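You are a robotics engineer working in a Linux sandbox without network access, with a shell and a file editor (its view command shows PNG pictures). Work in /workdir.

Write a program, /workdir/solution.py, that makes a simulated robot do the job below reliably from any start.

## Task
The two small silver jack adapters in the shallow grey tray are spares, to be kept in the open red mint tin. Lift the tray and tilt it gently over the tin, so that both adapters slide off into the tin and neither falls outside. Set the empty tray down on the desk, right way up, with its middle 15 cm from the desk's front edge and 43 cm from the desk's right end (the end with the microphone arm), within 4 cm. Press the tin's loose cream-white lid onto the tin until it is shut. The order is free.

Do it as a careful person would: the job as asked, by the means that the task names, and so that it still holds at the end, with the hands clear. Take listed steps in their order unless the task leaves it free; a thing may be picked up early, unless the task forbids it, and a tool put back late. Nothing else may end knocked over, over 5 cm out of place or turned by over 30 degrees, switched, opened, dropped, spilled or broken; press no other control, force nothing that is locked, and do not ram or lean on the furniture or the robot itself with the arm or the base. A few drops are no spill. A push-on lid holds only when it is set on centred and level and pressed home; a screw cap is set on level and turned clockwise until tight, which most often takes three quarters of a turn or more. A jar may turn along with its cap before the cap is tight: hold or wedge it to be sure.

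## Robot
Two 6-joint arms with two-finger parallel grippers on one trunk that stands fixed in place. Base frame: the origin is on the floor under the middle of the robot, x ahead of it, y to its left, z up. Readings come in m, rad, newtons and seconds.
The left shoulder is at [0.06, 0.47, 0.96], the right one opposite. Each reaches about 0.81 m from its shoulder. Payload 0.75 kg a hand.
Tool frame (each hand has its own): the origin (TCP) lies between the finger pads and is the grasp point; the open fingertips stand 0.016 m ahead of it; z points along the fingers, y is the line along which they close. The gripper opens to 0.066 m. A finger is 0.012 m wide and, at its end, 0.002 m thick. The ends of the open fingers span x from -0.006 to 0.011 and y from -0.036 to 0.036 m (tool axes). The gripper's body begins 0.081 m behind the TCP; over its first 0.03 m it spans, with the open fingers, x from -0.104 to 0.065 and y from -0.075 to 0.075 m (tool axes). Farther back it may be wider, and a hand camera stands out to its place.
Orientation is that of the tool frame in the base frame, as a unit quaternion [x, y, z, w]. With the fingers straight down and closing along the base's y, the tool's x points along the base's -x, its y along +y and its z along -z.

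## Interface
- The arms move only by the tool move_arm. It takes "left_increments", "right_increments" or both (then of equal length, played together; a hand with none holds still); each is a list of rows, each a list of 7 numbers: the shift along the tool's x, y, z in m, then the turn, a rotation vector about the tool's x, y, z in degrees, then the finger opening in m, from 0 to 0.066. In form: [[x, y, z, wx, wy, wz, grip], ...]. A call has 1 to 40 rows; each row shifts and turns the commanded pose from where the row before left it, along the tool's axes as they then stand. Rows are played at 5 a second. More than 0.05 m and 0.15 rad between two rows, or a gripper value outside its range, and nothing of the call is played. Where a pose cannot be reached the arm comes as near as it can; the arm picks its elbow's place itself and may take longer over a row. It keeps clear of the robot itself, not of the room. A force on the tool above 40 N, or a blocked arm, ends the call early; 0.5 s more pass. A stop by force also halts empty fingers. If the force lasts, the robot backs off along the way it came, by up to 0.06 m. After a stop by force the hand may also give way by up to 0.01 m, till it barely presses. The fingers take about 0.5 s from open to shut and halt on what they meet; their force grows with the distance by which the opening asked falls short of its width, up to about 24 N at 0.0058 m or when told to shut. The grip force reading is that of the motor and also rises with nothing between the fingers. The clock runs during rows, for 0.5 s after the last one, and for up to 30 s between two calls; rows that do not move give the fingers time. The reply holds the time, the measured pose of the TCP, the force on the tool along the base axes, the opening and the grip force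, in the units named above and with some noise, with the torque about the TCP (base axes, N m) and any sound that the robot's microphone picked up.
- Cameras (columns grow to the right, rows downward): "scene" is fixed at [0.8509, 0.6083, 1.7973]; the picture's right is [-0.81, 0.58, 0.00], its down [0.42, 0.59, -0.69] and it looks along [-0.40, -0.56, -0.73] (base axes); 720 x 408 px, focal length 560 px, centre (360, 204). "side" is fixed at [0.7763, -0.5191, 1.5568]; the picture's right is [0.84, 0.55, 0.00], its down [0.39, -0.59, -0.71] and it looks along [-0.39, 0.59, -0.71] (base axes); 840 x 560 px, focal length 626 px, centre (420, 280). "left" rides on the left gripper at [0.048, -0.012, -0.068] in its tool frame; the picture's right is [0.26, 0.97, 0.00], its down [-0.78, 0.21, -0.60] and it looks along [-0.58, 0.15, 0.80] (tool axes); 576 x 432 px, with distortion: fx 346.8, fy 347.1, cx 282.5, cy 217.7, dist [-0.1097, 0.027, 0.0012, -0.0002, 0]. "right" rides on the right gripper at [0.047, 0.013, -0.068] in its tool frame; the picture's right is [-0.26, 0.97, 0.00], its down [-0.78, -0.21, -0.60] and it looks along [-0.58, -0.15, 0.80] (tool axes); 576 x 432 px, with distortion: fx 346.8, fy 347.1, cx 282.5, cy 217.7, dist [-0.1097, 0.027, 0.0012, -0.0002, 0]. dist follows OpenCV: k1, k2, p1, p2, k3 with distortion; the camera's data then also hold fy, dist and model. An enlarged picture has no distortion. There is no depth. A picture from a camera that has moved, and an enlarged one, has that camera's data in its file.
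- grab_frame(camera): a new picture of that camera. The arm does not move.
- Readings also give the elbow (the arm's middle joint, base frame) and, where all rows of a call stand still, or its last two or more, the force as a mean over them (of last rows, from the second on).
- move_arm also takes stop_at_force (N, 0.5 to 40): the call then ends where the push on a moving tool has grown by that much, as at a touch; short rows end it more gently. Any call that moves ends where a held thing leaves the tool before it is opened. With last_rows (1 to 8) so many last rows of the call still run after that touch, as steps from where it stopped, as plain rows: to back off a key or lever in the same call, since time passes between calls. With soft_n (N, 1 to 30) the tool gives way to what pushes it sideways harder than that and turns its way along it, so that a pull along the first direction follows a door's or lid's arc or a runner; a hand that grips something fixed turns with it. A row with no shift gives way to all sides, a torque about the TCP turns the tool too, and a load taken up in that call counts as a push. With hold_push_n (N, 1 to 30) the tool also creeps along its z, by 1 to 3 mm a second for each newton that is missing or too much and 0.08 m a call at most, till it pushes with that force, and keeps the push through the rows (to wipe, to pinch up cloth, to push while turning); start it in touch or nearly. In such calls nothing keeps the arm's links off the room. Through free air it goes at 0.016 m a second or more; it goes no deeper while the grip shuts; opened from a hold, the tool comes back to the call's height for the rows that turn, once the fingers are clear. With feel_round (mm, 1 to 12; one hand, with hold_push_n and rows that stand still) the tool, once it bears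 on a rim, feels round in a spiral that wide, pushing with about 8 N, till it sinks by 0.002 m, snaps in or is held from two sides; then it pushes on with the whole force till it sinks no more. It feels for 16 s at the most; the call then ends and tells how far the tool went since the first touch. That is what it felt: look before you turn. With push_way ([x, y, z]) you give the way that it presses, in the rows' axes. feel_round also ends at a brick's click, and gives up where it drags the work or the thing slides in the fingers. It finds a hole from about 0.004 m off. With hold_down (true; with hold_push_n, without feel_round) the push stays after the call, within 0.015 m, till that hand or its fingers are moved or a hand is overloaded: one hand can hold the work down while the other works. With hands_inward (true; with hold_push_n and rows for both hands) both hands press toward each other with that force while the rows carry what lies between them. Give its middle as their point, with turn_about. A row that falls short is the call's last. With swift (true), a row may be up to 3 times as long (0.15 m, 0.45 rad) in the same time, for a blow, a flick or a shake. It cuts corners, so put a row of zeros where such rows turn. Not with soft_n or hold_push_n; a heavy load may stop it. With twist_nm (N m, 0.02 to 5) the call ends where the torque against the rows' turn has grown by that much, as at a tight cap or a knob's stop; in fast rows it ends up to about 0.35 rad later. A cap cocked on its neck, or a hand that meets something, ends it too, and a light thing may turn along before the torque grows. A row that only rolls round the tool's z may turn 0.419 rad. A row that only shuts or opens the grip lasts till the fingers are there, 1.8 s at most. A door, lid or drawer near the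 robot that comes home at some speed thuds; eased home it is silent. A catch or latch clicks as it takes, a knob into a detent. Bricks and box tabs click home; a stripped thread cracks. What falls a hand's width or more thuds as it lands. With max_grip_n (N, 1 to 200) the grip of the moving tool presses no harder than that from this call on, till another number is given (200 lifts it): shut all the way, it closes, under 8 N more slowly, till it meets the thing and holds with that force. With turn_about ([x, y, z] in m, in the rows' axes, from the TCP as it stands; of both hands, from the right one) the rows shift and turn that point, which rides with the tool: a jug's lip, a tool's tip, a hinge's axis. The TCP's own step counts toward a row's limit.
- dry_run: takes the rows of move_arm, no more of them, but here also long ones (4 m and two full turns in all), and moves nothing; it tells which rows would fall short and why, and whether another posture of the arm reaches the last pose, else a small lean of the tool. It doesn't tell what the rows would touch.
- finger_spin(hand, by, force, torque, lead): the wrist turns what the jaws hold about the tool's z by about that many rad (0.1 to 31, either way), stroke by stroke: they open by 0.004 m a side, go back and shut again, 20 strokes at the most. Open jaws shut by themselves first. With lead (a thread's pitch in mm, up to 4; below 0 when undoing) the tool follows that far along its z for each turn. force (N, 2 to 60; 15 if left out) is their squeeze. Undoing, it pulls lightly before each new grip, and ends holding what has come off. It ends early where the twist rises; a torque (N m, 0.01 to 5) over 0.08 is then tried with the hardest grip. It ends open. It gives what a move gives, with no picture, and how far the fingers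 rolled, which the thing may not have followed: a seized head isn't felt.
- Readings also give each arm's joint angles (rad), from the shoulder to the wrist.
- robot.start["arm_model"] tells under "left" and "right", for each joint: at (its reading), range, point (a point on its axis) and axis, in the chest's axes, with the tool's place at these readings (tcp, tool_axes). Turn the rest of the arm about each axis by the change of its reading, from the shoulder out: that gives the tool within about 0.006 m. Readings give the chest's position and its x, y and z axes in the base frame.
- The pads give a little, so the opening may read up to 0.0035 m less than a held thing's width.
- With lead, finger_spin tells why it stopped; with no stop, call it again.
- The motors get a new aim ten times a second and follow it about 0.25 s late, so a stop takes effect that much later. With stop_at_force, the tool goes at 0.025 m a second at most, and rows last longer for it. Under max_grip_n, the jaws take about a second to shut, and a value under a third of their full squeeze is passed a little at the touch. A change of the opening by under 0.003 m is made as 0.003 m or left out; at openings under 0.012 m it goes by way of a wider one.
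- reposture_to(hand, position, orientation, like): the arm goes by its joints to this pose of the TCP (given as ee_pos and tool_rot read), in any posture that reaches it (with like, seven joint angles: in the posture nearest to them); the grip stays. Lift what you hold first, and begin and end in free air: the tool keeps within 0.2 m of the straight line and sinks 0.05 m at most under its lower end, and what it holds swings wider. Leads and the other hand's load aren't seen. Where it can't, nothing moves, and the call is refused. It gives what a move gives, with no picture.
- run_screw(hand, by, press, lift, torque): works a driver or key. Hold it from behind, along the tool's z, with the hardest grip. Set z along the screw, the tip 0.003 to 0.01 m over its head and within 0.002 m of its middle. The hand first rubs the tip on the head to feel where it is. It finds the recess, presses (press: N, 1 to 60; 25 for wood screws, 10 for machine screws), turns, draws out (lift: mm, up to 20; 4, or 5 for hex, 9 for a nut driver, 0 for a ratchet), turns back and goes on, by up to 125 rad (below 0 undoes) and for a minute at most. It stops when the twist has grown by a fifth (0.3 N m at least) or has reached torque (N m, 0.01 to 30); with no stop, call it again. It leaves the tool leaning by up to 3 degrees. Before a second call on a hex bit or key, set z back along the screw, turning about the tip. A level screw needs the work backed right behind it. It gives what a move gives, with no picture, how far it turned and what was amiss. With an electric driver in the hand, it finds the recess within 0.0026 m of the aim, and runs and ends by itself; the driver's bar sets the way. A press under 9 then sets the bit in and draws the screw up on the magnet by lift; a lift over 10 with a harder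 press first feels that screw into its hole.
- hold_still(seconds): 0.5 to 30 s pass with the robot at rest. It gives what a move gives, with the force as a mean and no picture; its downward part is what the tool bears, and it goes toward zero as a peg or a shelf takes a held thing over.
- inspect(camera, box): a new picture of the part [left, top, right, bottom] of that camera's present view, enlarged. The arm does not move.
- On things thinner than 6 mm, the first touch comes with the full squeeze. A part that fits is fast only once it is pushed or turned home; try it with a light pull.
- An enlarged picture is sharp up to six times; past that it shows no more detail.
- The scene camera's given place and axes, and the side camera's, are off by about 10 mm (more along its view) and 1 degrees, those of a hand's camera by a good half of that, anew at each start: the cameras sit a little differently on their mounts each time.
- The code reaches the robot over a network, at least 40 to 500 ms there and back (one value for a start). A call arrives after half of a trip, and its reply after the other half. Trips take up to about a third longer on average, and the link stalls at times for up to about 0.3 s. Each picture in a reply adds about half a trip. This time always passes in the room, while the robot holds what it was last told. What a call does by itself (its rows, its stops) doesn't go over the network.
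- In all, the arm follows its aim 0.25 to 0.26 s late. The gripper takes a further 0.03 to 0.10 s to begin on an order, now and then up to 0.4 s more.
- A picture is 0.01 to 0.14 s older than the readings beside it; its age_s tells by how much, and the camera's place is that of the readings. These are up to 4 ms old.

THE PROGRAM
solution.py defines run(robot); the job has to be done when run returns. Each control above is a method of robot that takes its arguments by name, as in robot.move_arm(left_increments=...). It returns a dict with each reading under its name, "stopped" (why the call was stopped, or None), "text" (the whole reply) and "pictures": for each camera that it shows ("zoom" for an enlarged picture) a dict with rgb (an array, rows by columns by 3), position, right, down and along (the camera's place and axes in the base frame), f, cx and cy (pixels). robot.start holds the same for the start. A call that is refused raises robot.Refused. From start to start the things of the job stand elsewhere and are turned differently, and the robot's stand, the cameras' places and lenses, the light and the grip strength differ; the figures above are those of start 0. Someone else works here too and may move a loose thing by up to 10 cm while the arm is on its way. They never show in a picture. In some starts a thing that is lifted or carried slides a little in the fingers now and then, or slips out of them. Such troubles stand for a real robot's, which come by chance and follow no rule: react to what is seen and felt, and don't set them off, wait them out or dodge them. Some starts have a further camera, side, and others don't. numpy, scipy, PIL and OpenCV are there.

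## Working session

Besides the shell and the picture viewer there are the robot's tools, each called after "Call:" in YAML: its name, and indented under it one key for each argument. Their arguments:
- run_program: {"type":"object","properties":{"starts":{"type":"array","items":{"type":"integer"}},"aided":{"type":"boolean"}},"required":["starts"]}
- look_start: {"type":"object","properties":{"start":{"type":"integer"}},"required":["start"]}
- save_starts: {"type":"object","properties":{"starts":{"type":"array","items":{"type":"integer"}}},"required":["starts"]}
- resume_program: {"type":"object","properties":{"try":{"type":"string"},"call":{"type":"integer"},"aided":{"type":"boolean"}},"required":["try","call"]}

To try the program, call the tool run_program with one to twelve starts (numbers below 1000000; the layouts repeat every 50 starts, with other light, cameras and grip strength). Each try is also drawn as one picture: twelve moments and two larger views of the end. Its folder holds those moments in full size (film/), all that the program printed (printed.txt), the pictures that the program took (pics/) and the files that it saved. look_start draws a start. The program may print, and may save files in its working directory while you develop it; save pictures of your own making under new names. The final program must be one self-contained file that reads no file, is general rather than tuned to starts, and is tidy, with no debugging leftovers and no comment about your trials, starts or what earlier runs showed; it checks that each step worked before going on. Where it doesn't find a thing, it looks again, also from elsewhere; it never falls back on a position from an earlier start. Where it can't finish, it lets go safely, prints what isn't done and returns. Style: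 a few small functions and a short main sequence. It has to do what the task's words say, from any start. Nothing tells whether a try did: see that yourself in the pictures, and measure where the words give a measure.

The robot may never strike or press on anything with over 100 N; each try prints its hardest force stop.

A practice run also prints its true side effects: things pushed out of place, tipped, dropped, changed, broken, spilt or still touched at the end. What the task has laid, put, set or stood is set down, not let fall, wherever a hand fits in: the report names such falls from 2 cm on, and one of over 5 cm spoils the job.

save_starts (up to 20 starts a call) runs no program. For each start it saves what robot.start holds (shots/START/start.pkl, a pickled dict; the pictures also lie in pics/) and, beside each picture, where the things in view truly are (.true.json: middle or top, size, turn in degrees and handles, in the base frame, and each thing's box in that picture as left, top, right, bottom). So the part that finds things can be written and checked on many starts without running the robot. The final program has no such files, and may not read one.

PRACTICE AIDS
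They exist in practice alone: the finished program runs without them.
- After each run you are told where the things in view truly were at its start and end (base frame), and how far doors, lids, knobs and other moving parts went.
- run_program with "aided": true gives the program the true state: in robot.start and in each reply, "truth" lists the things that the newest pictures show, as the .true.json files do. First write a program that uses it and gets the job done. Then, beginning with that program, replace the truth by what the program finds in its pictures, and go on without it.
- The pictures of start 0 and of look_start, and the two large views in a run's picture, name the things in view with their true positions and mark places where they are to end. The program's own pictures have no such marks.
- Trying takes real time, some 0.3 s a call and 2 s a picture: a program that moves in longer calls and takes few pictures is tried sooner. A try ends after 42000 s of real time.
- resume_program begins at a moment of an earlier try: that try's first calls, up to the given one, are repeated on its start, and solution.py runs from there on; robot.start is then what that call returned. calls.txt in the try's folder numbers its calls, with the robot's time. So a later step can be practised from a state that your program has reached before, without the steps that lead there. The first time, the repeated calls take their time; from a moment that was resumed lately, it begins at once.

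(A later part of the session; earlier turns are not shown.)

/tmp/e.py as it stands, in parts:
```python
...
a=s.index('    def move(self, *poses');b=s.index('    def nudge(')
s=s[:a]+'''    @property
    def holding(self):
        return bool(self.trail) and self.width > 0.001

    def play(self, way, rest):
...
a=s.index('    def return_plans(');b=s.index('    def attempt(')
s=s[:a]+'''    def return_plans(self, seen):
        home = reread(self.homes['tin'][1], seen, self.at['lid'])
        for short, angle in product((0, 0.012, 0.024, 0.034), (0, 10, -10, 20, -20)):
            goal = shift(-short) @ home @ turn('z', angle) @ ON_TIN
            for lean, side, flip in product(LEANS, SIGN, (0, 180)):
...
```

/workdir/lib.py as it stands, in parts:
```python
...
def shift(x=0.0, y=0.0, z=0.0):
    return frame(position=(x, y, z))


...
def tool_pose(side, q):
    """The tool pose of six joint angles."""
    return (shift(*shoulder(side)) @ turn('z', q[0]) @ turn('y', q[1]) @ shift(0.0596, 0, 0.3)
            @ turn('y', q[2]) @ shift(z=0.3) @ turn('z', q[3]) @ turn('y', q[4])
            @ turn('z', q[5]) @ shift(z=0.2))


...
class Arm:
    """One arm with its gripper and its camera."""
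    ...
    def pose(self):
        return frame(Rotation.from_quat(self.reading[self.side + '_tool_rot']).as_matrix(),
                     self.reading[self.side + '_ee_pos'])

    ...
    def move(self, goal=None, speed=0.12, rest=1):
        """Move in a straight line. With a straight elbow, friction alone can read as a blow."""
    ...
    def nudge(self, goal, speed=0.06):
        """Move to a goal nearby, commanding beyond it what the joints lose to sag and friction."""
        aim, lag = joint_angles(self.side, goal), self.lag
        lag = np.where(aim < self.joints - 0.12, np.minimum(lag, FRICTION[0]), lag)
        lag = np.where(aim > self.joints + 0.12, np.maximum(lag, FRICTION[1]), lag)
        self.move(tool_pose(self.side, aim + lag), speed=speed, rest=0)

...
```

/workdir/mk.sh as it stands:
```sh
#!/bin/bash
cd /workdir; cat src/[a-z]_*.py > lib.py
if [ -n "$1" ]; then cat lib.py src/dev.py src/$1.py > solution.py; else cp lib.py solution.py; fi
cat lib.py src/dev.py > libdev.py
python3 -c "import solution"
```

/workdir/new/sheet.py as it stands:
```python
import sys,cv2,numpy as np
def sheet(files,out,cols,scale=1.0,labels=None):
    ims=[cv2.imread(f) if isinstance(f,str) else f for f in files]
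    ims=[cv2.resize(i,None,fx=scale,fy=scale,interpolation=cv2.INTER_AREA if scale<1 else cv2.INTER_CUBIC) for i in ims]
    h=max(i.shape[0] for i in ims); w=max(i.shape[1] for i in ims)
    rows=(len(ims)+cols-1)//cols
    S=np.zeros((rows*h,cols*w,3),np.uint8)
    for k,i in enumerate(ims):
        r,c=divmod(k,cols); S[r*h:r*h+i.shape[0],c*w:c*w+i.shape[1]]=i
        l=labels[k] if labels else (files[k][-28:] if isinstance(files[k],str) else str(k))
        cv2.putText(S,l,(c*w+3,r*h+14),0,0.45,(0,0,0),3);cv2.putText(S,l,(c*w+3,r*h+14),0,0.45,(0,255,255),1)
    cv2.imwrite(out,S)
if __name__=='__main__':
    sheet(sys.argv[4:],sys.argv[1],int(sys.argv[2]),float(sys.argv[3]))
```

```bash
cd /workdir; cat pick.py; ls runs/050_start75/film; tail -30 runs/050_start75/calls.txt | cut -c1-200 | head -14; cat runs/050_start75/printed.txt
```

```text
from show import *
L=logs(sys.argv[1])[0][1];ims=[];lab=[]
for i in map(int,sys.argv[2].split(',')):
    e=L[i];im=bgr(e)
    if 'T' in e: overlay(im,pic(e),SH[e['shape']],e['T'])
    ims.append(im);lab.append(f"{i} {e['tag']} {e.get('seen',0):.2f}")
sheet(ims,'v/a.png',int(sys.argv[3]),float(sys.argv[4]),lab)
00_0s.png
01_31s.png
02_57s.png
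03_90s.png
04_116s.png
05_144s.png
06_181s.png
07_228s.png
08_289s.png
09_383s.png
10_474s.png
11_569s.png
347 526.3 s inspect
348 528.3 s move_arm
349 529.3 s move_arm
350 530.5 s move_arm
351 531.7 s move_arm
352 532.7 s move_arm
353 534.5 s move_arm
354 535.6 s move_arm
355 537.4 s move_arm
356 539.4 s move_arm
357 540.4 s move_arm
358 541.4 s move_arm
359 544.5 s move_arm
360 545.7 s move_arm
The job is done.
```

```bash
cd /workdir; cat > src/exp15.py <<'EOF'

def run(robot):
    for cam in ('right','scene','side','left'):
        try:
            r=robot.grab_frame(camera=cam)
            cv2.imwrite(f'x_{cam}.png',r['pictures'][cam]['rgb'][...,::-1])
        except Exception as e: print(cam,e)
    r=robot.inspect(camera='right',box=[130,170,430,395]);cv2.imwrite('x_zr.png',r['pictures']['zoom']['rgb'][...,::-1])
    r=robot.inspect(camera='scene',box=[260,250,420,345]);cv2.imwrite('x_zs.png',r['pictures']['zoom']['rgb'][...,::-1])
    print([ (t['name'],t['centre'],t['yaw'],t['tilt']) for t in r['truth'] if 'mint' in t['name']])
    r=robot.move_arm(right_increments=[[0,0,0,0,0,0,0]]*4);print(r['text'])
    r=robot.inspect(camera='right',box=[130,170,430,395]);cv2.imwrite('x_zr2.png',r['pictures']['zoom']['rgb'][...,::-1])
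    r=robot.inspect(camera='scene',box=[260,250,420,345]);cv2.imwrite('x_zs2.png',r['pictures']['zoom']['rgb'][...,::-1])
    print([ (t['name'],t['centre'],t['yaw'],t['tilt']) for t in r['truth'] if 'mint' in t['name']])
EOF
./mk.sh exp15; awk '$1>=100 && $1<=260' runs/050_start79/trace.txt | cut -c1-130 | grep -v -E "set_lid|POUR"; grep -E "set_fingers<grip" runs/050_start79/moves.txt | cut -c1-200
```

```text
103 #21 pour tin 0.97 439,-31,790/-3,1,-96 G -1,-1,-10 E 10,-10,-11/-6
106 #22 examine tray 0.77 455,-311,790/3,-1,66 G 6,-6,-10 E 3,-11,-10/-6
108 #23 take tray 0.29 464,-304,784/3,-1,66 G 9,7,-6 E 11,-5,-16/-6
117 touch right 2,2,-4 12
118 grip TROUBLE the right hand has missed its grasp
118 take TROUBLE the right hand has missed its grasp
125 #24 examine tray 0.76 460,-303,790/3,-1,66 G 7,-7,-10 E 4,-12,-10/-6
126 #25 marks 9,-12
126 TRAY miss 15,-8,0/0,0,1 true 166,439
130 #26 examine tin 0.96 440,-34,802/-5,-2,86 G -11,16,2 E 6,-13,2/-4
134 #27 pour tin 0.97 439,-31,789/-3,0,-97 G -3,-2,-11 E 10,-10,-11/-7
137 #28 examine tray 0.78 459,-302,790/3,-1,66 G 5,-5,-10 E 3,-11,-10/-6
139 #29 take tray 0.30 468,-296,784/3,-1,66 G 9,6,-6 E 12,-5,-16/-6
149 touch right 1,0,-4 15
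150 grip TROUBLE the right hand has missed its grasp
150 take TROUBLE the right hand has missed its grasp
157 #30 examine tray 0.77 463,-295,790/3,-1,66 G 8,-5,-10 E 4,-12,-10/-6
158 #31 marks 5,-15
158 TRAY miss 24,-8,0/0,0,1 true 170,447
161 #32 examine tray 0.77 463,-294,790/3,-1,66 G 6,-5,-10 E 3,-11,-10/-6
163 #33 take tray 0.41 466,-289,784/3,-1,65 G 3,5,-6 E 7,-6,-16/-7
173 touch right 1,1,-7 7
174 grip right 0.0024
174 took tray right lean 20 to 446,-313,800/0,0,65
185 touch right 2,2,0 7
191 #34 examine tray 0.78 437,-330,790/3,-1,66 G 6,-5,-10 E 1,-11,-10/-6
192 #35 marks 13,-8
192 TRAY miss -19,0,0/0,0,1 true 147,410
196 #36 examine tin 0.97 440,-33,802/-5,-2,86 G -9,15,2 E 6,-13,2/-4
200 #37 pour tin 0.97 440,-31,789/-3,0,-97 G -2,-2,-11 E 10,-10,-11/-7
203 #38 examine tray 0.76 438,-331,790/3,-1,66 G 7,-7,-10 E 2,-12,-10/-6
205 #39 take tray 0.35 449,-325,785/3,-1,66 G 10,7,-5 E 12,-5,-15/-6
214 touch right 2,1,-4 16
215 grip TROUBLE the right hand has missed its grasp
215 take TROUBLE the right hand has missed its grasp
222 #40 examine tray 0.76 445,-324,790/3,-1,66 G 7,-8,-10 E 3,-11,-10/-6
223 #41 marks 12,-12
223 TRAY miss -10,-4,0/0,0,1 true 153,417
227 #42 examine tin 0.97 439,-34,802/5,1,-94 G -9,17,2 E 5,-14,2/-4
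231 #43 pour tin 0.97 439,-31,789/-3,0,-96 G -2,-2,-11 E 10,-10,-11/-6
234 #44 examine tray 0.77 445,-324,790/3,-1,66 G 5,-6,-10 E 2,-11,-10/-6
236 #45 take tray 0.31 454,-317,784/3,-1,67 G 10,7,-6 E 12,-4,-16/-5
245 touch right 2,0,-4 12
246 grip right 0.0046
246 took tray right lean 25 to 483,-37,947/-65,0,86
249 #46 watch_tin tin 0.99 441,-29,796/5,2,-94 G 1,8,-4 E 7,-10,-5/-4
260 #47 watch_tin tin 0.93 441,-29,795/5,2,-94 G 1,11,-5 E 7,-9,-5/-4
53 r set_fingers<grip<g pose 454.6,-109.0,821.5 cmd-pose -3,-1,-8 F [-2, -2, 8] q [48, 38, 0, 81, -18, 50, 65] lag [-0.0, 0.8, 0.1, 0.6, -0.0, -0.3] w 0.0024
79 r set_fingers<grip<g pose 526.4,-47.6,856.9 cmd-pose -3,-0,-6 F [-9, -8, 3] q [37, 47, 0, 60, 22, 50, -37] lag [0.1, 0.3, 0.4, 0.3, -0.1, -0.2] w 0.049
118 r set_fingers<grip<g pose 441.5,-375.8,821.6 cmd-pose -3,-1,-7 F [0, -2, 13] q [6, 36, 0, 89, 15, 80, 23] lag [0.4, 0.8, 0.3, -0.8, -0.6, 1.1] w 0.0063
150 r set_fingers<grip<g pose 445.1,-365.3,821.5 cmd-pose -3,-1,-9 F [-2, -3, 15] q [8, 36, 0, 88, 15, 80, 25] lag [0.2, 0.8, 0.5, -0.7, -0.9, 0.5] w 0.0095
174 r set_fingers<grip<g pose 496.0,-220.3,821.5 cmd-pose -1,-1,-6 F [-11, -6, 6] q [36, 34, 0, 90, -19, 48, 72] lag [-0.0, 0.7, 0.1, 0.1, -0.3, 0.0] w 0.0024
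215 r set_fingers<grip<g pose 426.9,-394.4,821.3 cmd-pose -3,-2,-8 F [-5, -2, 15] q [4, 33, 0, 94, 14, 78, 21] lag [0.2, 0.8, 0.5, -0.8, -0.8, 0.9] w 0.0098
246 r set_fingers<grip<g pose 432.0,-389.8,821.5 cmd-pose -4,2,-9 F [-4, -3, 14] q [5, 34, 0, 92, 14, 79, 22] lag [0.5, 0.8, 0.7, -0.4, -1.0, 0.8] w 0.0046
374 l set_fingers<grip<g pose 448.7,116.2,816.3 cmd-pose 2,7,-10 F [-3, 3, 13] q [37, 36, 0, 87, 20, 45, -70] lag [0.4, 0.9, 0.3, 1.2, -0.8, -0.1] w 0.0522
442 r set_fingers<grip<g pose 433.9,-44.8,872.5 cmd-pose -3,1,-5 F [-4, -3, 5] q [41, 36, 0, 79, 32, 50, -60] lag [0.3, 0.3, 0.4, 0.4, -0.4, -0.4] w 0.0518
```

Call:
resume_program:
  try: "050_start75"
  call: 354
  aided: true

```text
start 75: the program ran to its end; ended at 542 s after 9 calls; force stops 0; side effects: red tin was pushed out of place; red tin is still touched; red tin/cap is still touched; picture: runs/051_start75/film.png
truly, at the start (base frame, m): badge blank tray middle [0.5, -0.18, 0.807], turned -90.0 degrees; mint tin middle [0.598, 0.013, 0.835], turned 69.0 degrees; jack adapter middle [0.5, -0.196, 0.809], turned -90.0 degrees; jack adapter middle [0.509, -0.171, 0.809], turned -90.0 degrees; studio desk top [0.52, -0.01, 0.8], turned -90.0 degrees; microphone boom middle [0.522, -0.336, 1.223], turned to 45.0 degrees (shut -5.0, open 45.0); mint tin lid middle [0.5, 0.1, 0.806], turned -90.0 degrees; headphones middle [0.521, 0.345, 0.842], turned -70.0 degrees
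truly, at the end (base frame, m): badge blank tray middle [0.474, -0.301, 0.807], turned -117.0 degrees; mint tin middle [0.431, -0.009, 0.835], turned 81.0 degrees; studio desk top [0.52, -0.01, 0.8], turned -90.0 degrees; mint tin lid middle [0.431, -0.009, 0.876], turned -98.0 degrees; full stop key middle [0.391, 0.054, 0.678], slid to -0.0 (shut 0.0, open 0.002); comma key middle [0.391, 0.073, 0.678], slid to -0.0 (shut 0.0, open 0.002); computer keyboard middle [0.409, 0.07, 0.667], turned -90.0 degrees; m key middle [0.391, 0.093, 0.678], slid to -0.0 (shut 0.0, open 0.002); n key middle [0.391, 0.112, 0.678], slid to -0.0 (shut 0.0, open 0.002); space bar middle [0.367, 0.11, 0.678], slid to -0.0 (shut 0.0, open 0.002); b key middle [0.391, 0.132, 0.678], slid to -0.0 (shut 0.0, open 0.002); v key middle [0.391, 0.151, 0.678], slid to -0.0 (shut 0.0, open 0.002); keyboard tray middle [0.6, -0.012, 0.649], slid to 0.0 (shut 0.0, open 0.26); chorus pedal footswitch middle [0.696, -0.117, 0.847], slid to -0.0 (shut 0.0, open 0.004); c key middle [0.391, 0.171, 0.678], slid to -0.0 (shut 0.0, open 0.002); gate pedal footswitch middle [0.666, -0.192, 0.847], slid to -0.0 (shut 0.0, open 0.004)
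truly, parts that move: microphone boom turns from -5 (shut) to 45 (open) degrees: 45 at the start, 45 to 45 on the way, 45 at the end; left alt key slides from 0 (shut) to 2 (open) mm: -0 at the start, -0 to -0 on the way, -0 at the end; left control key slides from 0 (shut) to 2 (open) mm: -0 at the start, -0 to -0 on the way, -0 at the end; function key slides from 0 (shut) to 2 (open) mm: -0 at the start, -0 to -0 on the way, -0 at the end; space bar slides from 0 (shut) to 2 (open) mm: -0 at the start, -0 to -0 on the way, -0 at the end; right alt key slides from 0 (shut) to 2 (open) mm: -0 at the start, -0 to -0 on the way, -0 at the end; right arrow key slides from 0 (shut) to 2 (open) mm: -0 at the start, -0 to -0 on the way, -0 at the end; down arrow key slides from 0 (shut) to 2 (open) mm: -0 at the start, -0 to -0 on the way, -0 at the end
[('mint tin', [0.429, -0.01, 0.835], 80.0, 0), ('mint tin lid', [0.429, -0.01, 0.876], -99.0, 0)]
time_s: 540.5
left_ee_pos: [0.2397, 0.3017, 1.0194]
left_tool_rot: [0.34, 0.936, -0.035, 0.084]
left_contact_force: [3.2, -3.1, -0.1]
left_mean force: [2.44, -3.05, -0.22]
left_moment: [0.02, 0.01, 0.1]
left_width: 0.0655
left_gripper_force: 0.1
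left_joint angles: [0.754, -0.485, 0.0, 2.182, -0.002, 1.267, 0.058]
left_elbow: [-0.0041, 0.5299, 1.253]
right_ee_pos: [0.416, -0.0275, 0.8597]
right_tool_rot: [-0.639, 0.656, 0.25, 0.314]
right_contact_force: [0.4, 0.5, 5.9]
right_mean force: [0.14, 0.24, 4.92]
right_moment: [-0.14, -0.09, 0.0]
right_width: 0.0496
right_gripper_force: 27.0
right_joint angles: [0.721, 0.574, 0.0, 1.658, 1.183, 0.553, -1.765]
right_elbow: [0.2201, -0.3289, 1.18]
right joints allow a turn about the tool's z of: [4.712, -1.222]
chest position: [0.0001, 0.0001, 0.9598]
chest axes: [[1.0, 0.0, 0.0], [0.0, 1.0, 0.0], [0.0, 0.0, 1.0]]
[('mint tin', [0.431, -0.009, 0.835], 81.0, 0), ('mint tin lid', [0.431, -0.009, 0.876], -98.0, 0)]
```

```bash
cd /workdir; ls runs/051_start75; python3 -c "
import cv2,numpy as np
d='runs/051_start75/'
ims=[cv2.resize(cv2.imread(d+n),(640,480)) for n in ('x_zr.png','x_zr2.png')]
ims2=[cv2.resize(cv2.imread(d+n),(640,380)) for n in ('x_zs.png','x_zs2.png')]
cv2.imwrite('v/a.png',np.vstack([np.hstack(ims),np.hstack(ims2)]))"
```

```text
calls.txt
film
film.png
pics
printed.txt
solution.py
x_left.png
x_right.png
x_scene.png
x_side.png
x_zr.png
x_zr2.png
x_zs.png
x_zs2.png
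```

View /workdir/v/a.png

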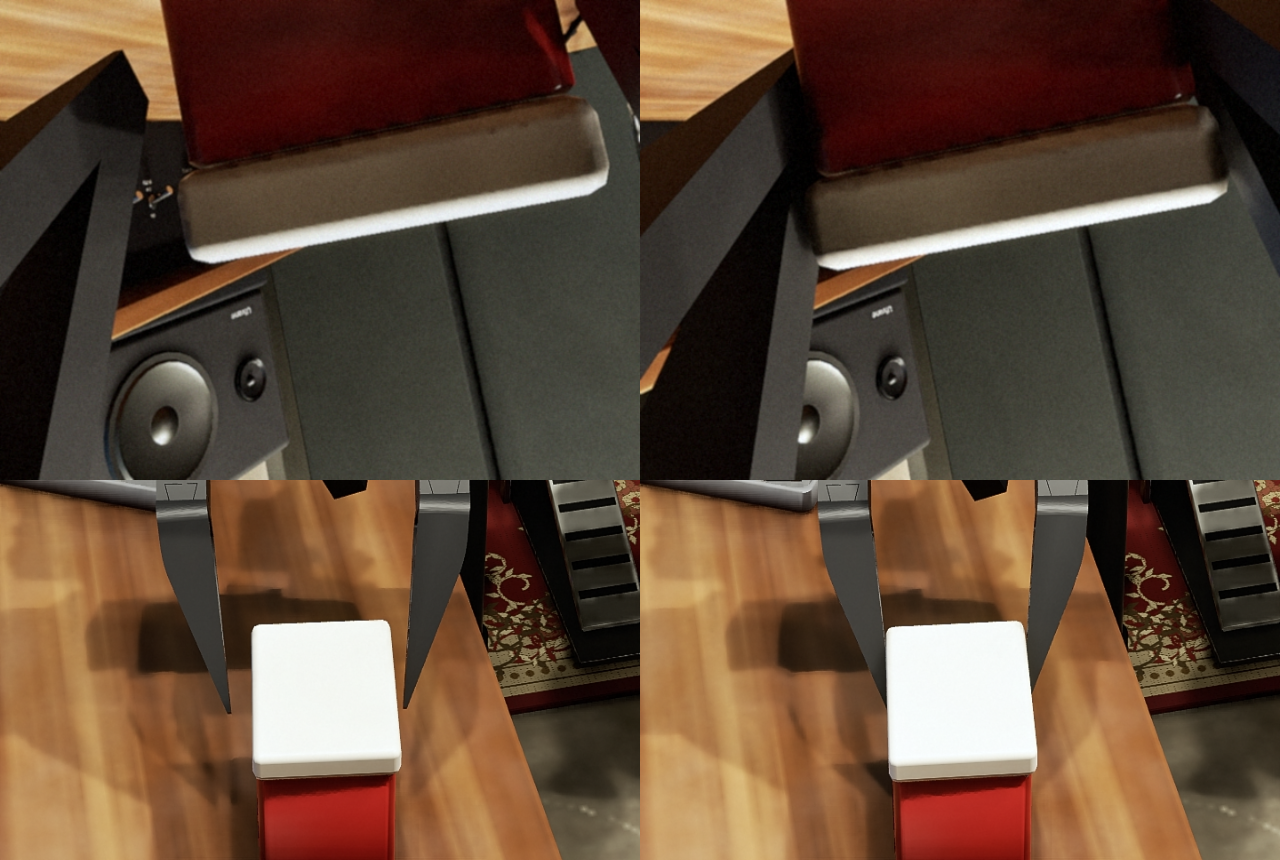

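```bash
cd /workdir; python3 pick.py 050_start75 70,71 2 1; cp v/a.png v/b.png; python3 pick.py 050_start79 22,23,39,45 2 1; python3 -c "
import cv2,numpy as np
a,b=cv2.imread('v/b.png'),cv2.imread('v/a.png');print(a.shape,b.shape)
cv2.imwrite('v/a.png',np.vstack([a,b]))"; cat show.py
```

```text
(435, 1152, 3) (870, 1152, 3)
from libdev import *
from sheet import sheet
import glob,sys
def load(f):
    L=pickle.load(open(f,'rb'))
    for e in L:
        if e['pic']['rgb'] is None: e['pic']['rgb']=cv2.imdecode(e['pic']['jpg'],1)
    return L
def logs(pat): return [(d.split('/')[-1],load(d+'/log.pkl')) for d in sorted(glob.glob('runs/'+pat)) if glob.glob(d+'/log.pkl')]
def pic(e): p=Picture(e['pic']);p.pose=e['pose'];return p
def bgr(e): return np.ascontiguousarray(e['pic']['rgb'][:,:,::-1])
def overlay(im,p,shape,T,col=(255,0,0)):
    X,N=trace(p,tray_edges(p,T) if shape is TRAY else silhouette(p,shape.hulls[0],T),T,shape.length/30)
    for u in p.project(apply(T,X)): cv2.circle(im,tuple(np.round(u*8).astype(int).tolist()),8,col,-1,cv2.LINE_AA,3)
    return im
SH={s.name:s for s in(TIN,LID,TRAY,ADAPTER)};SH['tilted']=TILTED_TRAY
if __name__=='__main__':
    ims,lab=[],[]
    for n,L in logs(sys.argv[1]):
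        for i,e in enumerate(L):
            if any(t in e['tag'] for t in sys.argv[2].split(',')):
                im=bgr(e)
                if 'T' in e: overlay(im,pic(e),SH[e['shape']],e['T'])
                ims.append(im);lab.append(f"{n[4:]} {i} {e['tag']} {e.get('seen',0):.2f}")
    k=int(sys.argv[5]) if len(sys.argv)>5 else 0
    sheet(ims[k:k+24],'v/a.png',int(sys.argv[3]),float(sys.argv[4]),lab[k:k+24]);print(len(ims))
```

View /workdir/v/a.png

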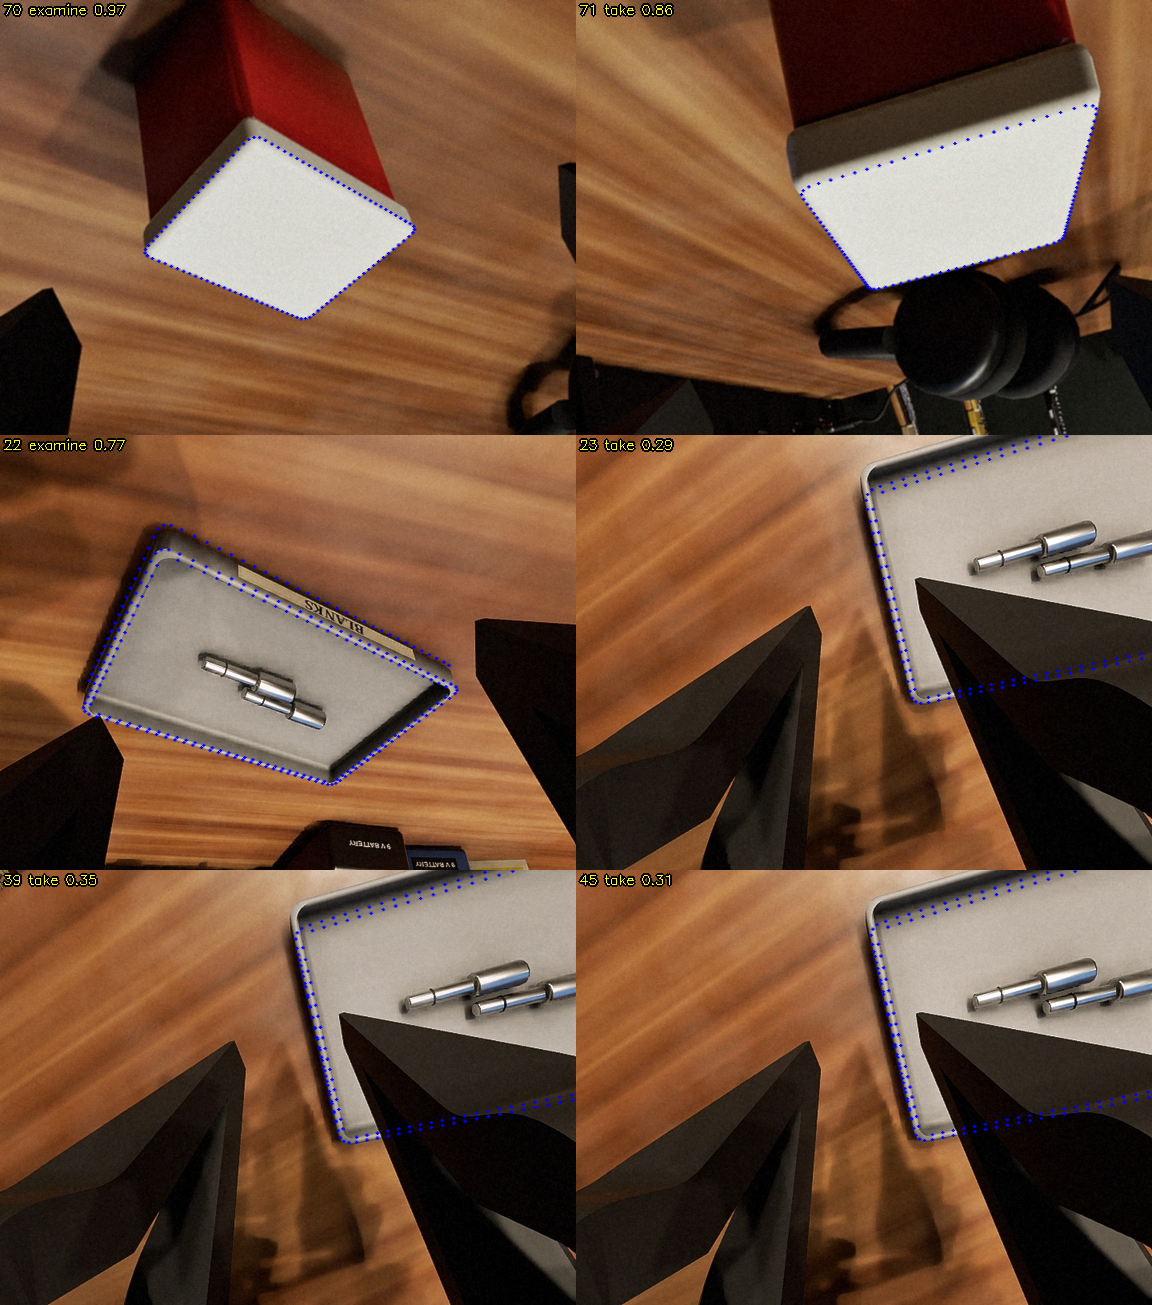

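```bash
cd /workdir; grep -c "grip TROUBLE" runs/04[6-9]_*/trace.txt runs/050_*/trace.txt | grep -v ":0"; for d in runs/04[89]_* runs/050_*; do awk -v d=$d '/take tray/{e=$2" "$5" G "$8" E "$10} /touch/{t=$5} /grip/&&e{print substr(d,6),e,"F",t,$4; e=""}' $d/trace.txt; done | column -c 200
```

```text
runs/050_start79/trace.txt:3bash: column: command not found
```

```bash
cd /workdir; for d in runs/04[89]_* runs/050_*; do awk -v d=$d '/take tray/{e=$2" "$5" G "$8} /touch/{t=$5} /grip/&&e{s=s" | "e" F"t" "$4; e=""} END{print substr(d,15),s}' $d/trace.txt; done
```

```text
32  | #19 0.42 G -3,-5,-6 F8 0.0023 | #27 0.42 G -5,-8,-9 F12 0.0023 | #56 0.41 G -10,-7,-6 F4 0.0023
35  | #17 0.51 G 11,-2,10 F9 0.0024 | #23 0.39 G -10,-9,-4 F16 0.0024 | #54 0.56 G 12,-7,9 F8 0.0022
50  | #15 0.32 G -5,-7,-4 F8 0.0024 | #28 0.39 G -2,4,-10 F12 0.0024
52  | #15 0.42 G 4,-5,-4 F5 0.0024 | #29 0.44 G -5,-9,-10 F14 0.0024
53  | #15 0.59 G -1,1,2 F9 0.0022 | #23 0.55 G -4,-6,-7 F8 0.0024 | #50 0.57 G 1,1,2 F8 0.0024
55  | #15 0.32 G 2,-5,1 F9 0.0025 | #23 0.33 G 3,-1,-10 F12 0.0025
56  | #15 0.38 G -3,1,2 F7 0.0022 | #23 0.29 G 7,4,-6 F13 0.0022
57  | #15 0.42 G 6,-5,1 F7 0.0022 | #23 0.37 G -5,-4,-1 F11 0.0022
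59  | #15 0.42 G 8,-3,4 F8 0.0024 | #19 0.43 G 7,-6,4 F10 0.0024 | #27 0.42 G -8,-12,-11 F10 0.0024
62 
63  | #15 0.39 G 4,-3,1 F9 0.0026 | #23 0.35 G 2,-4,-11 F10 0.0026
65  | #16 0.42 G -7,-2,5 F7 0.0024 | #24 0.42 G -1,-7,-8 F13 0.0024
51  | #15 0.39 G 3,-2,-1 F6 0.0023 | #23 0.30 G -3,1,3 F12 0.0023
54  | #15 0.50 G 6,-1,10 F9 0.0025 | #28 0.37 G -8,2,3 F13 0.0024 | #57 0.49 G 5,-3,11 F8 0.0024
58  | #15 0.31 G 1,-4,-0 F6 0.0022 | #23 0.34 G -6,-4,-3 F14 0.0022
60  | #30 0.42 G -5,1,-5 F8 0.002 | #38 0.34 G 0,-2,-3 F14 0.0024
61  | #15 0.35 G -1,-6,-9 F6 0.0022 | #28 0.35 G 4,-3,-0 F16 0.0022
62  | #15 0.37 G -3,-4,-4 F9 0.0023 | #23 0.47 G -7,-14,-14 F16 0.0023
64  | #15 0.41 G -4,-1,0 F8 0.0022 | #23 0.33 G -2,3,-4 F10 0.0022
66  | #39 0.41 G 6,-1,0 F8 0.0024 | #47 0.42 G -10,-18,-18 F14 0.0024 | #58 0.42 G 5,-5,-3 F8 0.0022 | #64 0.40 G -9,-19,-17 F9 0.0024
67  | #15 0.50 G 6,-5,3 F7 0.0023 | #23 0.44 G -7,-4,-2 F17 0.0023
68  | #15 0.40 G 3,-2,-1 F8 0.0022 | #23 0.33 G 0,-1,0 F14 0.0022
69  | #15 0.38 G -8,0,-7 F11 0.0023 | #28 0.30 G 8,3,-9 F13 0.0023
70  | #23 0.38 G 9,-5,2 F11 0.0022 | #31 0.29 G -6,-0,-5 F15 0.0022
66  | #27 0.42 G 6,-2,0 F5 0.0022 | #40 0.42 G -10,-18,-18 F9 0.0024
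71  | #51 0.37 G -0,2,0 F7 0.0022 | #63 0.34 G -11,-13,-10 F19 0.0022
72  | #15 0.45 G -10,4,-10 F10 0.0024 | #23 0.41 G 8,-3,-2 F15 0.0024
73  | #15 0.51 G 6,-3,8 F8 0.0024 | #23 0.27 G -0,7,-5 F10 0.0024
74  | #17 0.41 G 12,-5,8 F5 0.0026 | #25 0.36 G -8,-6,-2 F12 0.0026 | #52 0.42 G 11,-9,8 F9 0.0026
75  | #17 0.51 G 10,-3,9 F8 0.0022 | #29 0.49 G -11,-9,-7 F12 0.0022
76  | #15 0.39 G -8,4,6 F6 0.0023 | #19 0.37 G -2,2,0 F10 0.0023 | #27 0.35 G -2,15,-8 F14 0.0025 | #40 0.32 G -1,16,-6 F15 0.0025
77  | #15 0.44 G -0,-6,-9 F8 0.0023 | #28 0.36 G 3,-1,-0 F14 0.0023
78  | #17 0.42 G -3,-5,4 F5 0.0023 | #30 0.34 G -7,-0,5 F13 0.0023
79  | #15 0.38 G -8,8,4 F8 0.0024 | #23 0.29 G 9,7,-6 F12 the | #29 0.30 G 9,6,-6 F15 the | #33 0.41 G 3,5,-6 F7 0.0024 | #39 0.35 G 10,7,-5 F16 the | #45 0.31 G 10,7,-6 F12 0.0046
80  | #15 0.48 G -4,1,1 F9 0.0022 | #23 0.44 G -3,1,-0 F12 0.0022
81  | #17 0.54 G 5,-6,-2 F8 0.0022 | #25 0.43 G -7,-6,-6 F10 0.0023
```

```bash
cd /workdir; cat > src/exp16.py <<'EOF'

def run(robot):
    arm=Arm(robot,'right');arm.opening=0
    # the command stood this far from the pose
    arm.command=tool_pose('right',arm.joints+np.array([0.2,0.8,0.5,-0.7,-0.9,0.5]))
    print(arm.width,arm.push,arm.pose[:3,3])
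    arm.move(rest=4);print('wait',arm.width,arm.push,arm.pose[:3,3])
    arm.nudge(shift(z=0.002)@arm.pose);print('nudge',arm.width,arm.push,arm.pose[:3,3],arm.lag)
    arm.move(rest=4);print('wait',arm.width,arm.push,arm.pose[:3,3],arm.lag)
EOF
./mk.sh exp16
```

```text
(no output)
```

Call:
resume_program:
  try: "050_start79"
  call: 150
  aided: true

```text
start 79: the program crashed; ended at 275 s after 0 calls; force stops 0; side effects: blank tray is still touched; picture: runs/052_start79/film.png
truly, at the start (base frame, m): badge blank tray middle [0.45, -0.18, 0.807], turned -90.0 degrees; mint tin middle [0.534, -0.026, 0.835], turned -110.0 degrees; jack adapter middle [0.45, -0.196, 0.809], turned -90.0 degrees; jack adapter middle [0.459, -0.171, 0.809], turned -90.0 degrees; studio desk top [0.47, -0.01, 0.8], turned -90.0 degrees; microphone boom middle [0.472, -0.336, 1.223], turned to 45.0 degrees (shut -5.0, open 45.0); mint tin lid middle [0.45, 0.1, 0.806], turned -90.0 degrees; headphones middle [0.471, 0.345, 0.842], turned -70.0 degrees; gate pedal footswitch middle [0.616, -0.192, 0.847], slid to -0.0 (shut 0.0, open 0.004); chorus pedal footswitch middle [0.646, -0.117, 0.847], slid to -0.0 (shut 0.0, open 0.004)
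truly, at the end (base frame, m): badge blank tray middle [0.456, -0.295, 0.807], turned -108.0 degrees; mint tin middle [0.431, -0.021, 0.835], turned -90.0 degrees; jack adapter middle [0.448, -0.31, 0.808], turned -106.0 degrees; jack adapter middle [0.465, -0.288, 0.808], turned -107.0 degrees; studio desk top [0.47, -0.01, 0.8], turned -90.0 degrees; gate pedal footswitch middle [0.616, -0.192, 0.847], slid to -0.0 (shut 0.0, open 0.004); gate pedal middle [0.65, -0.195, 0.82], turned -95.0 degrees; headphones middle [0.471, 0.345, 0.842], turned -70.0 degrees; vocal microphone lead middle [0.498, -0.658, 0.824]; microphone arm middle [0.345, -0.629, 0.965], turned to -20.0 degrees (shut -20.0, open 80.0); chorus pedal footswitch middle [0.646, -0.117, 0.847], slid to -0.0 (shut 0.0, open 0.004); chorus pedal middle [0.68, -0.115, 0.82], turned -86.0 degrees; mint tin lid middle [0.45, 0.1, 0.806], turned -90.0 degrees; headphone lead middle [0.445, 0.523, 0.808]; pick box middle [0.67, -0.035, 0.823], turned -78.0 degrees; pick box lid middle [0.67, -0.035, 0.849], turned -78.0 degrees
truly, parts that move: microphone boom turns from -5 (shut) to 45 (open) degrees: 45 at the start, 45 to 45 on the way, 45 at the end; gate pedal footswitch slides from 0 (shut) to 4 (open) mm: -0 at the start, -0 to -0 on the way, -0 at the end; chorus pedal footswitch slides from 0 (shut) to 4 (open) mm: -0 at the start, -0 to -0 on the way, -0 at the end; microphone arm turns from -20 (shut) to 80 (open) degrees: -20 at the start, -20 to -20 on the way, -20 at the end; preamp power switch turns from 0 (shut) to 38 (open) degrees: 38 at the start, 38 to 38 on the way, 38 at the end; preamp phantom switch turns from 0 (shut) to 38 (open) degrees: -0 at the start, -0 to -0 on the way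, -0 at the end; compressor power switch turns from 0 (shut) to 38 (open) degrees: -0 at the start, -0 to -0 on the way, -0 at the end; gate pedal depth knob turns from 0 (shut) to 270 (open) degrees: 108 at the start, 108 to 108 on the way, 108 at the end
Traceback (most recent call last):
  File "solution.py", line 1311, in run
    arm=Arm(robot,'right');arm.opening=0
  File "solution.py", line 518, in __init__
    self.lens = Picture(robot.start['pictures'][side])
                        ~~~~~~~~~~~~~~~~~~~~~~~^^^^^^
KeyError: 'right'
```

```bash
cd /workdir; sed -i "s/^def run(robot):/def run(robot):\n    robot.start['pictures']=robot.grab_frame(camera='right')['pictures']/" src/exp16.py; ./mk.sh exp16
```

```text
(no output)
```

Call:
resume_program:
  try: "050_start79"
  call: 150
  aided: false

```text
start 79: the program ran to its end; ended at 280 s after 4 calls; force stops 0; side effects: blank tray is still touched; picture: runs/053_start79/film.png
truly, at the start (base frame, m): badge blank tray middle [0.45, -0.18, 0.807], turned -90.0 degrees; mint tin middle [0.534, -0.026, 0.835], turned -110.0 degrees; jack adapter middle [0.45, -0.196, 0.809], turned -90.0 degrees; jack adapter middle [0.459, -0.171, 0.809], turned -90.0 degrees; studio desk top [0.47, -0.01, 0.8], turned -90.0 degrees; microphone boom middle [0.472, -0.336, 1.223], turned to 45.0 degrees (shut -5.0, open 45.0); mint tin lid middle [0.45, 0.1, 0.806], turned -90.0 degrees; headphones middle [0.471, 0.345, 0.842], turned -70.0 degrees; gate pedal footswitch middle [0.616, -0.192, 0.847], slid to -0.0 (shut 0.0, open 0.004); chorus pedal footswitch middle [0.646, -0.117, 0.847], slid to -0.0 (shut 0.0, open 0.004)
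truly, at the end (base frame, m): badge blank tray middle [0.456, -0.292, 0.81], turned -107.0 degrees; mint tin middle [0.431, -0.021, 0.835], turned -90.0 degrees; jack adapter middle [0.447, -0.308, 0.81], turned -106.0 degrees; jack adapter middle [0.464, -0.286, 0.811], turned -107.0 degrees; studio desk top [0.47, -0.01, 0.8], turned -90.0 degrees; compressor threshold knob middle [0.686, -0.35, 0.838], turned to 0.0 degrees (shut 0.0, open 270.0); gate pedal footswitch middle [0.616, -0.192, 0.847], slid to -0.0 (shut 0.0, open 0.004); compressor ratio dial middle [0.686, -0.41, 0.838], turned to 0.0 degrees (shut 0.0, open 150.0); compressor power switch middle [0.682, -0.29, 0.835], turned to -0.0 degrees (shut 0.0, open 38.0); preamp pad switch middle [0.682, -0.38, 0.902], turned to -0.0 degrees (shut 0.0, open 38.0); preamp phantom switch middle [0.682, -0.335, 0.902], turned to -0.0 degrees (shut 0.0, open 38.0); preamp gain knob middle [0.685, -0.435, 0.905], turned to 0.0 degrees (shut 0.0, open 270.0); preamp power switch middle [0.682, -0.29, 0.911], turned to 38.0 degrees (shut 0.0, open 38.0); gate pedal middle [0.65, -0.195, 0.82], turned -95.0 degrees; headphones middle [0.471, 0.345, 0.842], turned -70.0 degrees; gate pedal depth knob middle [0.683, -0.213, 0.848], turned to 108.0 degrees (shut 0.0, open 270.0)
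truly, parts that move: microphone boom turns from -5 (shut) to 45 (open) degrees: 45 at the start, 45 to 45 on the way, 45 at the end; gate pedal footswitch slides from 0 (shut) to 4 (open) mm: -0 at the start, -0 to -0 on the way, -0 at the end; chorus pedal footswitch slides from 0 (shut) to 4 (open) mm: -0 at the start, -0 to -0 on the way, -0 at the end; compressor threshold knob turns from 0 (shut) to 270 (open) degrees: 0 at the start, 0 to 0 on the way, 0 at the end; compressor ratio dial turns from 0 (shut) to 150 (open) degrees: 0 at the start, 0 to 0 on the way, 0 at the end; compressor power switch turns from 0 (shut) to 38 (open) degrees: -0 at the start, -0 to -0 on the way, -0 at the end; preamp pad switch turns from 0 (shut) to 38 (open) degrees: -0 at the start, -0 to -0 on the way, -0 at the end; preamp phantom switch turns from 0 (shut) to 38 (open) degrees: -0 at the start, -0 to -0 on the way, -0 at the end
0.0095 14.3 [ 0.4452 -0.3653  0.8216]
wait 0.008 15.2 [ 0.4453 -0.3656  0.8216]
nudge 0.0028 -1.4 [ 0.4443 -0.3663  0.8224] [ 0.2264 -1.7508  0.2238 -0.5033  0.1969  0.395 ]
wait 0.0024 -2.1 [ 0.4439 -0.3661  0.8225] [ 0.1958 -1.6812  0.1145 -0.518   0.2419  0.3806]
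```

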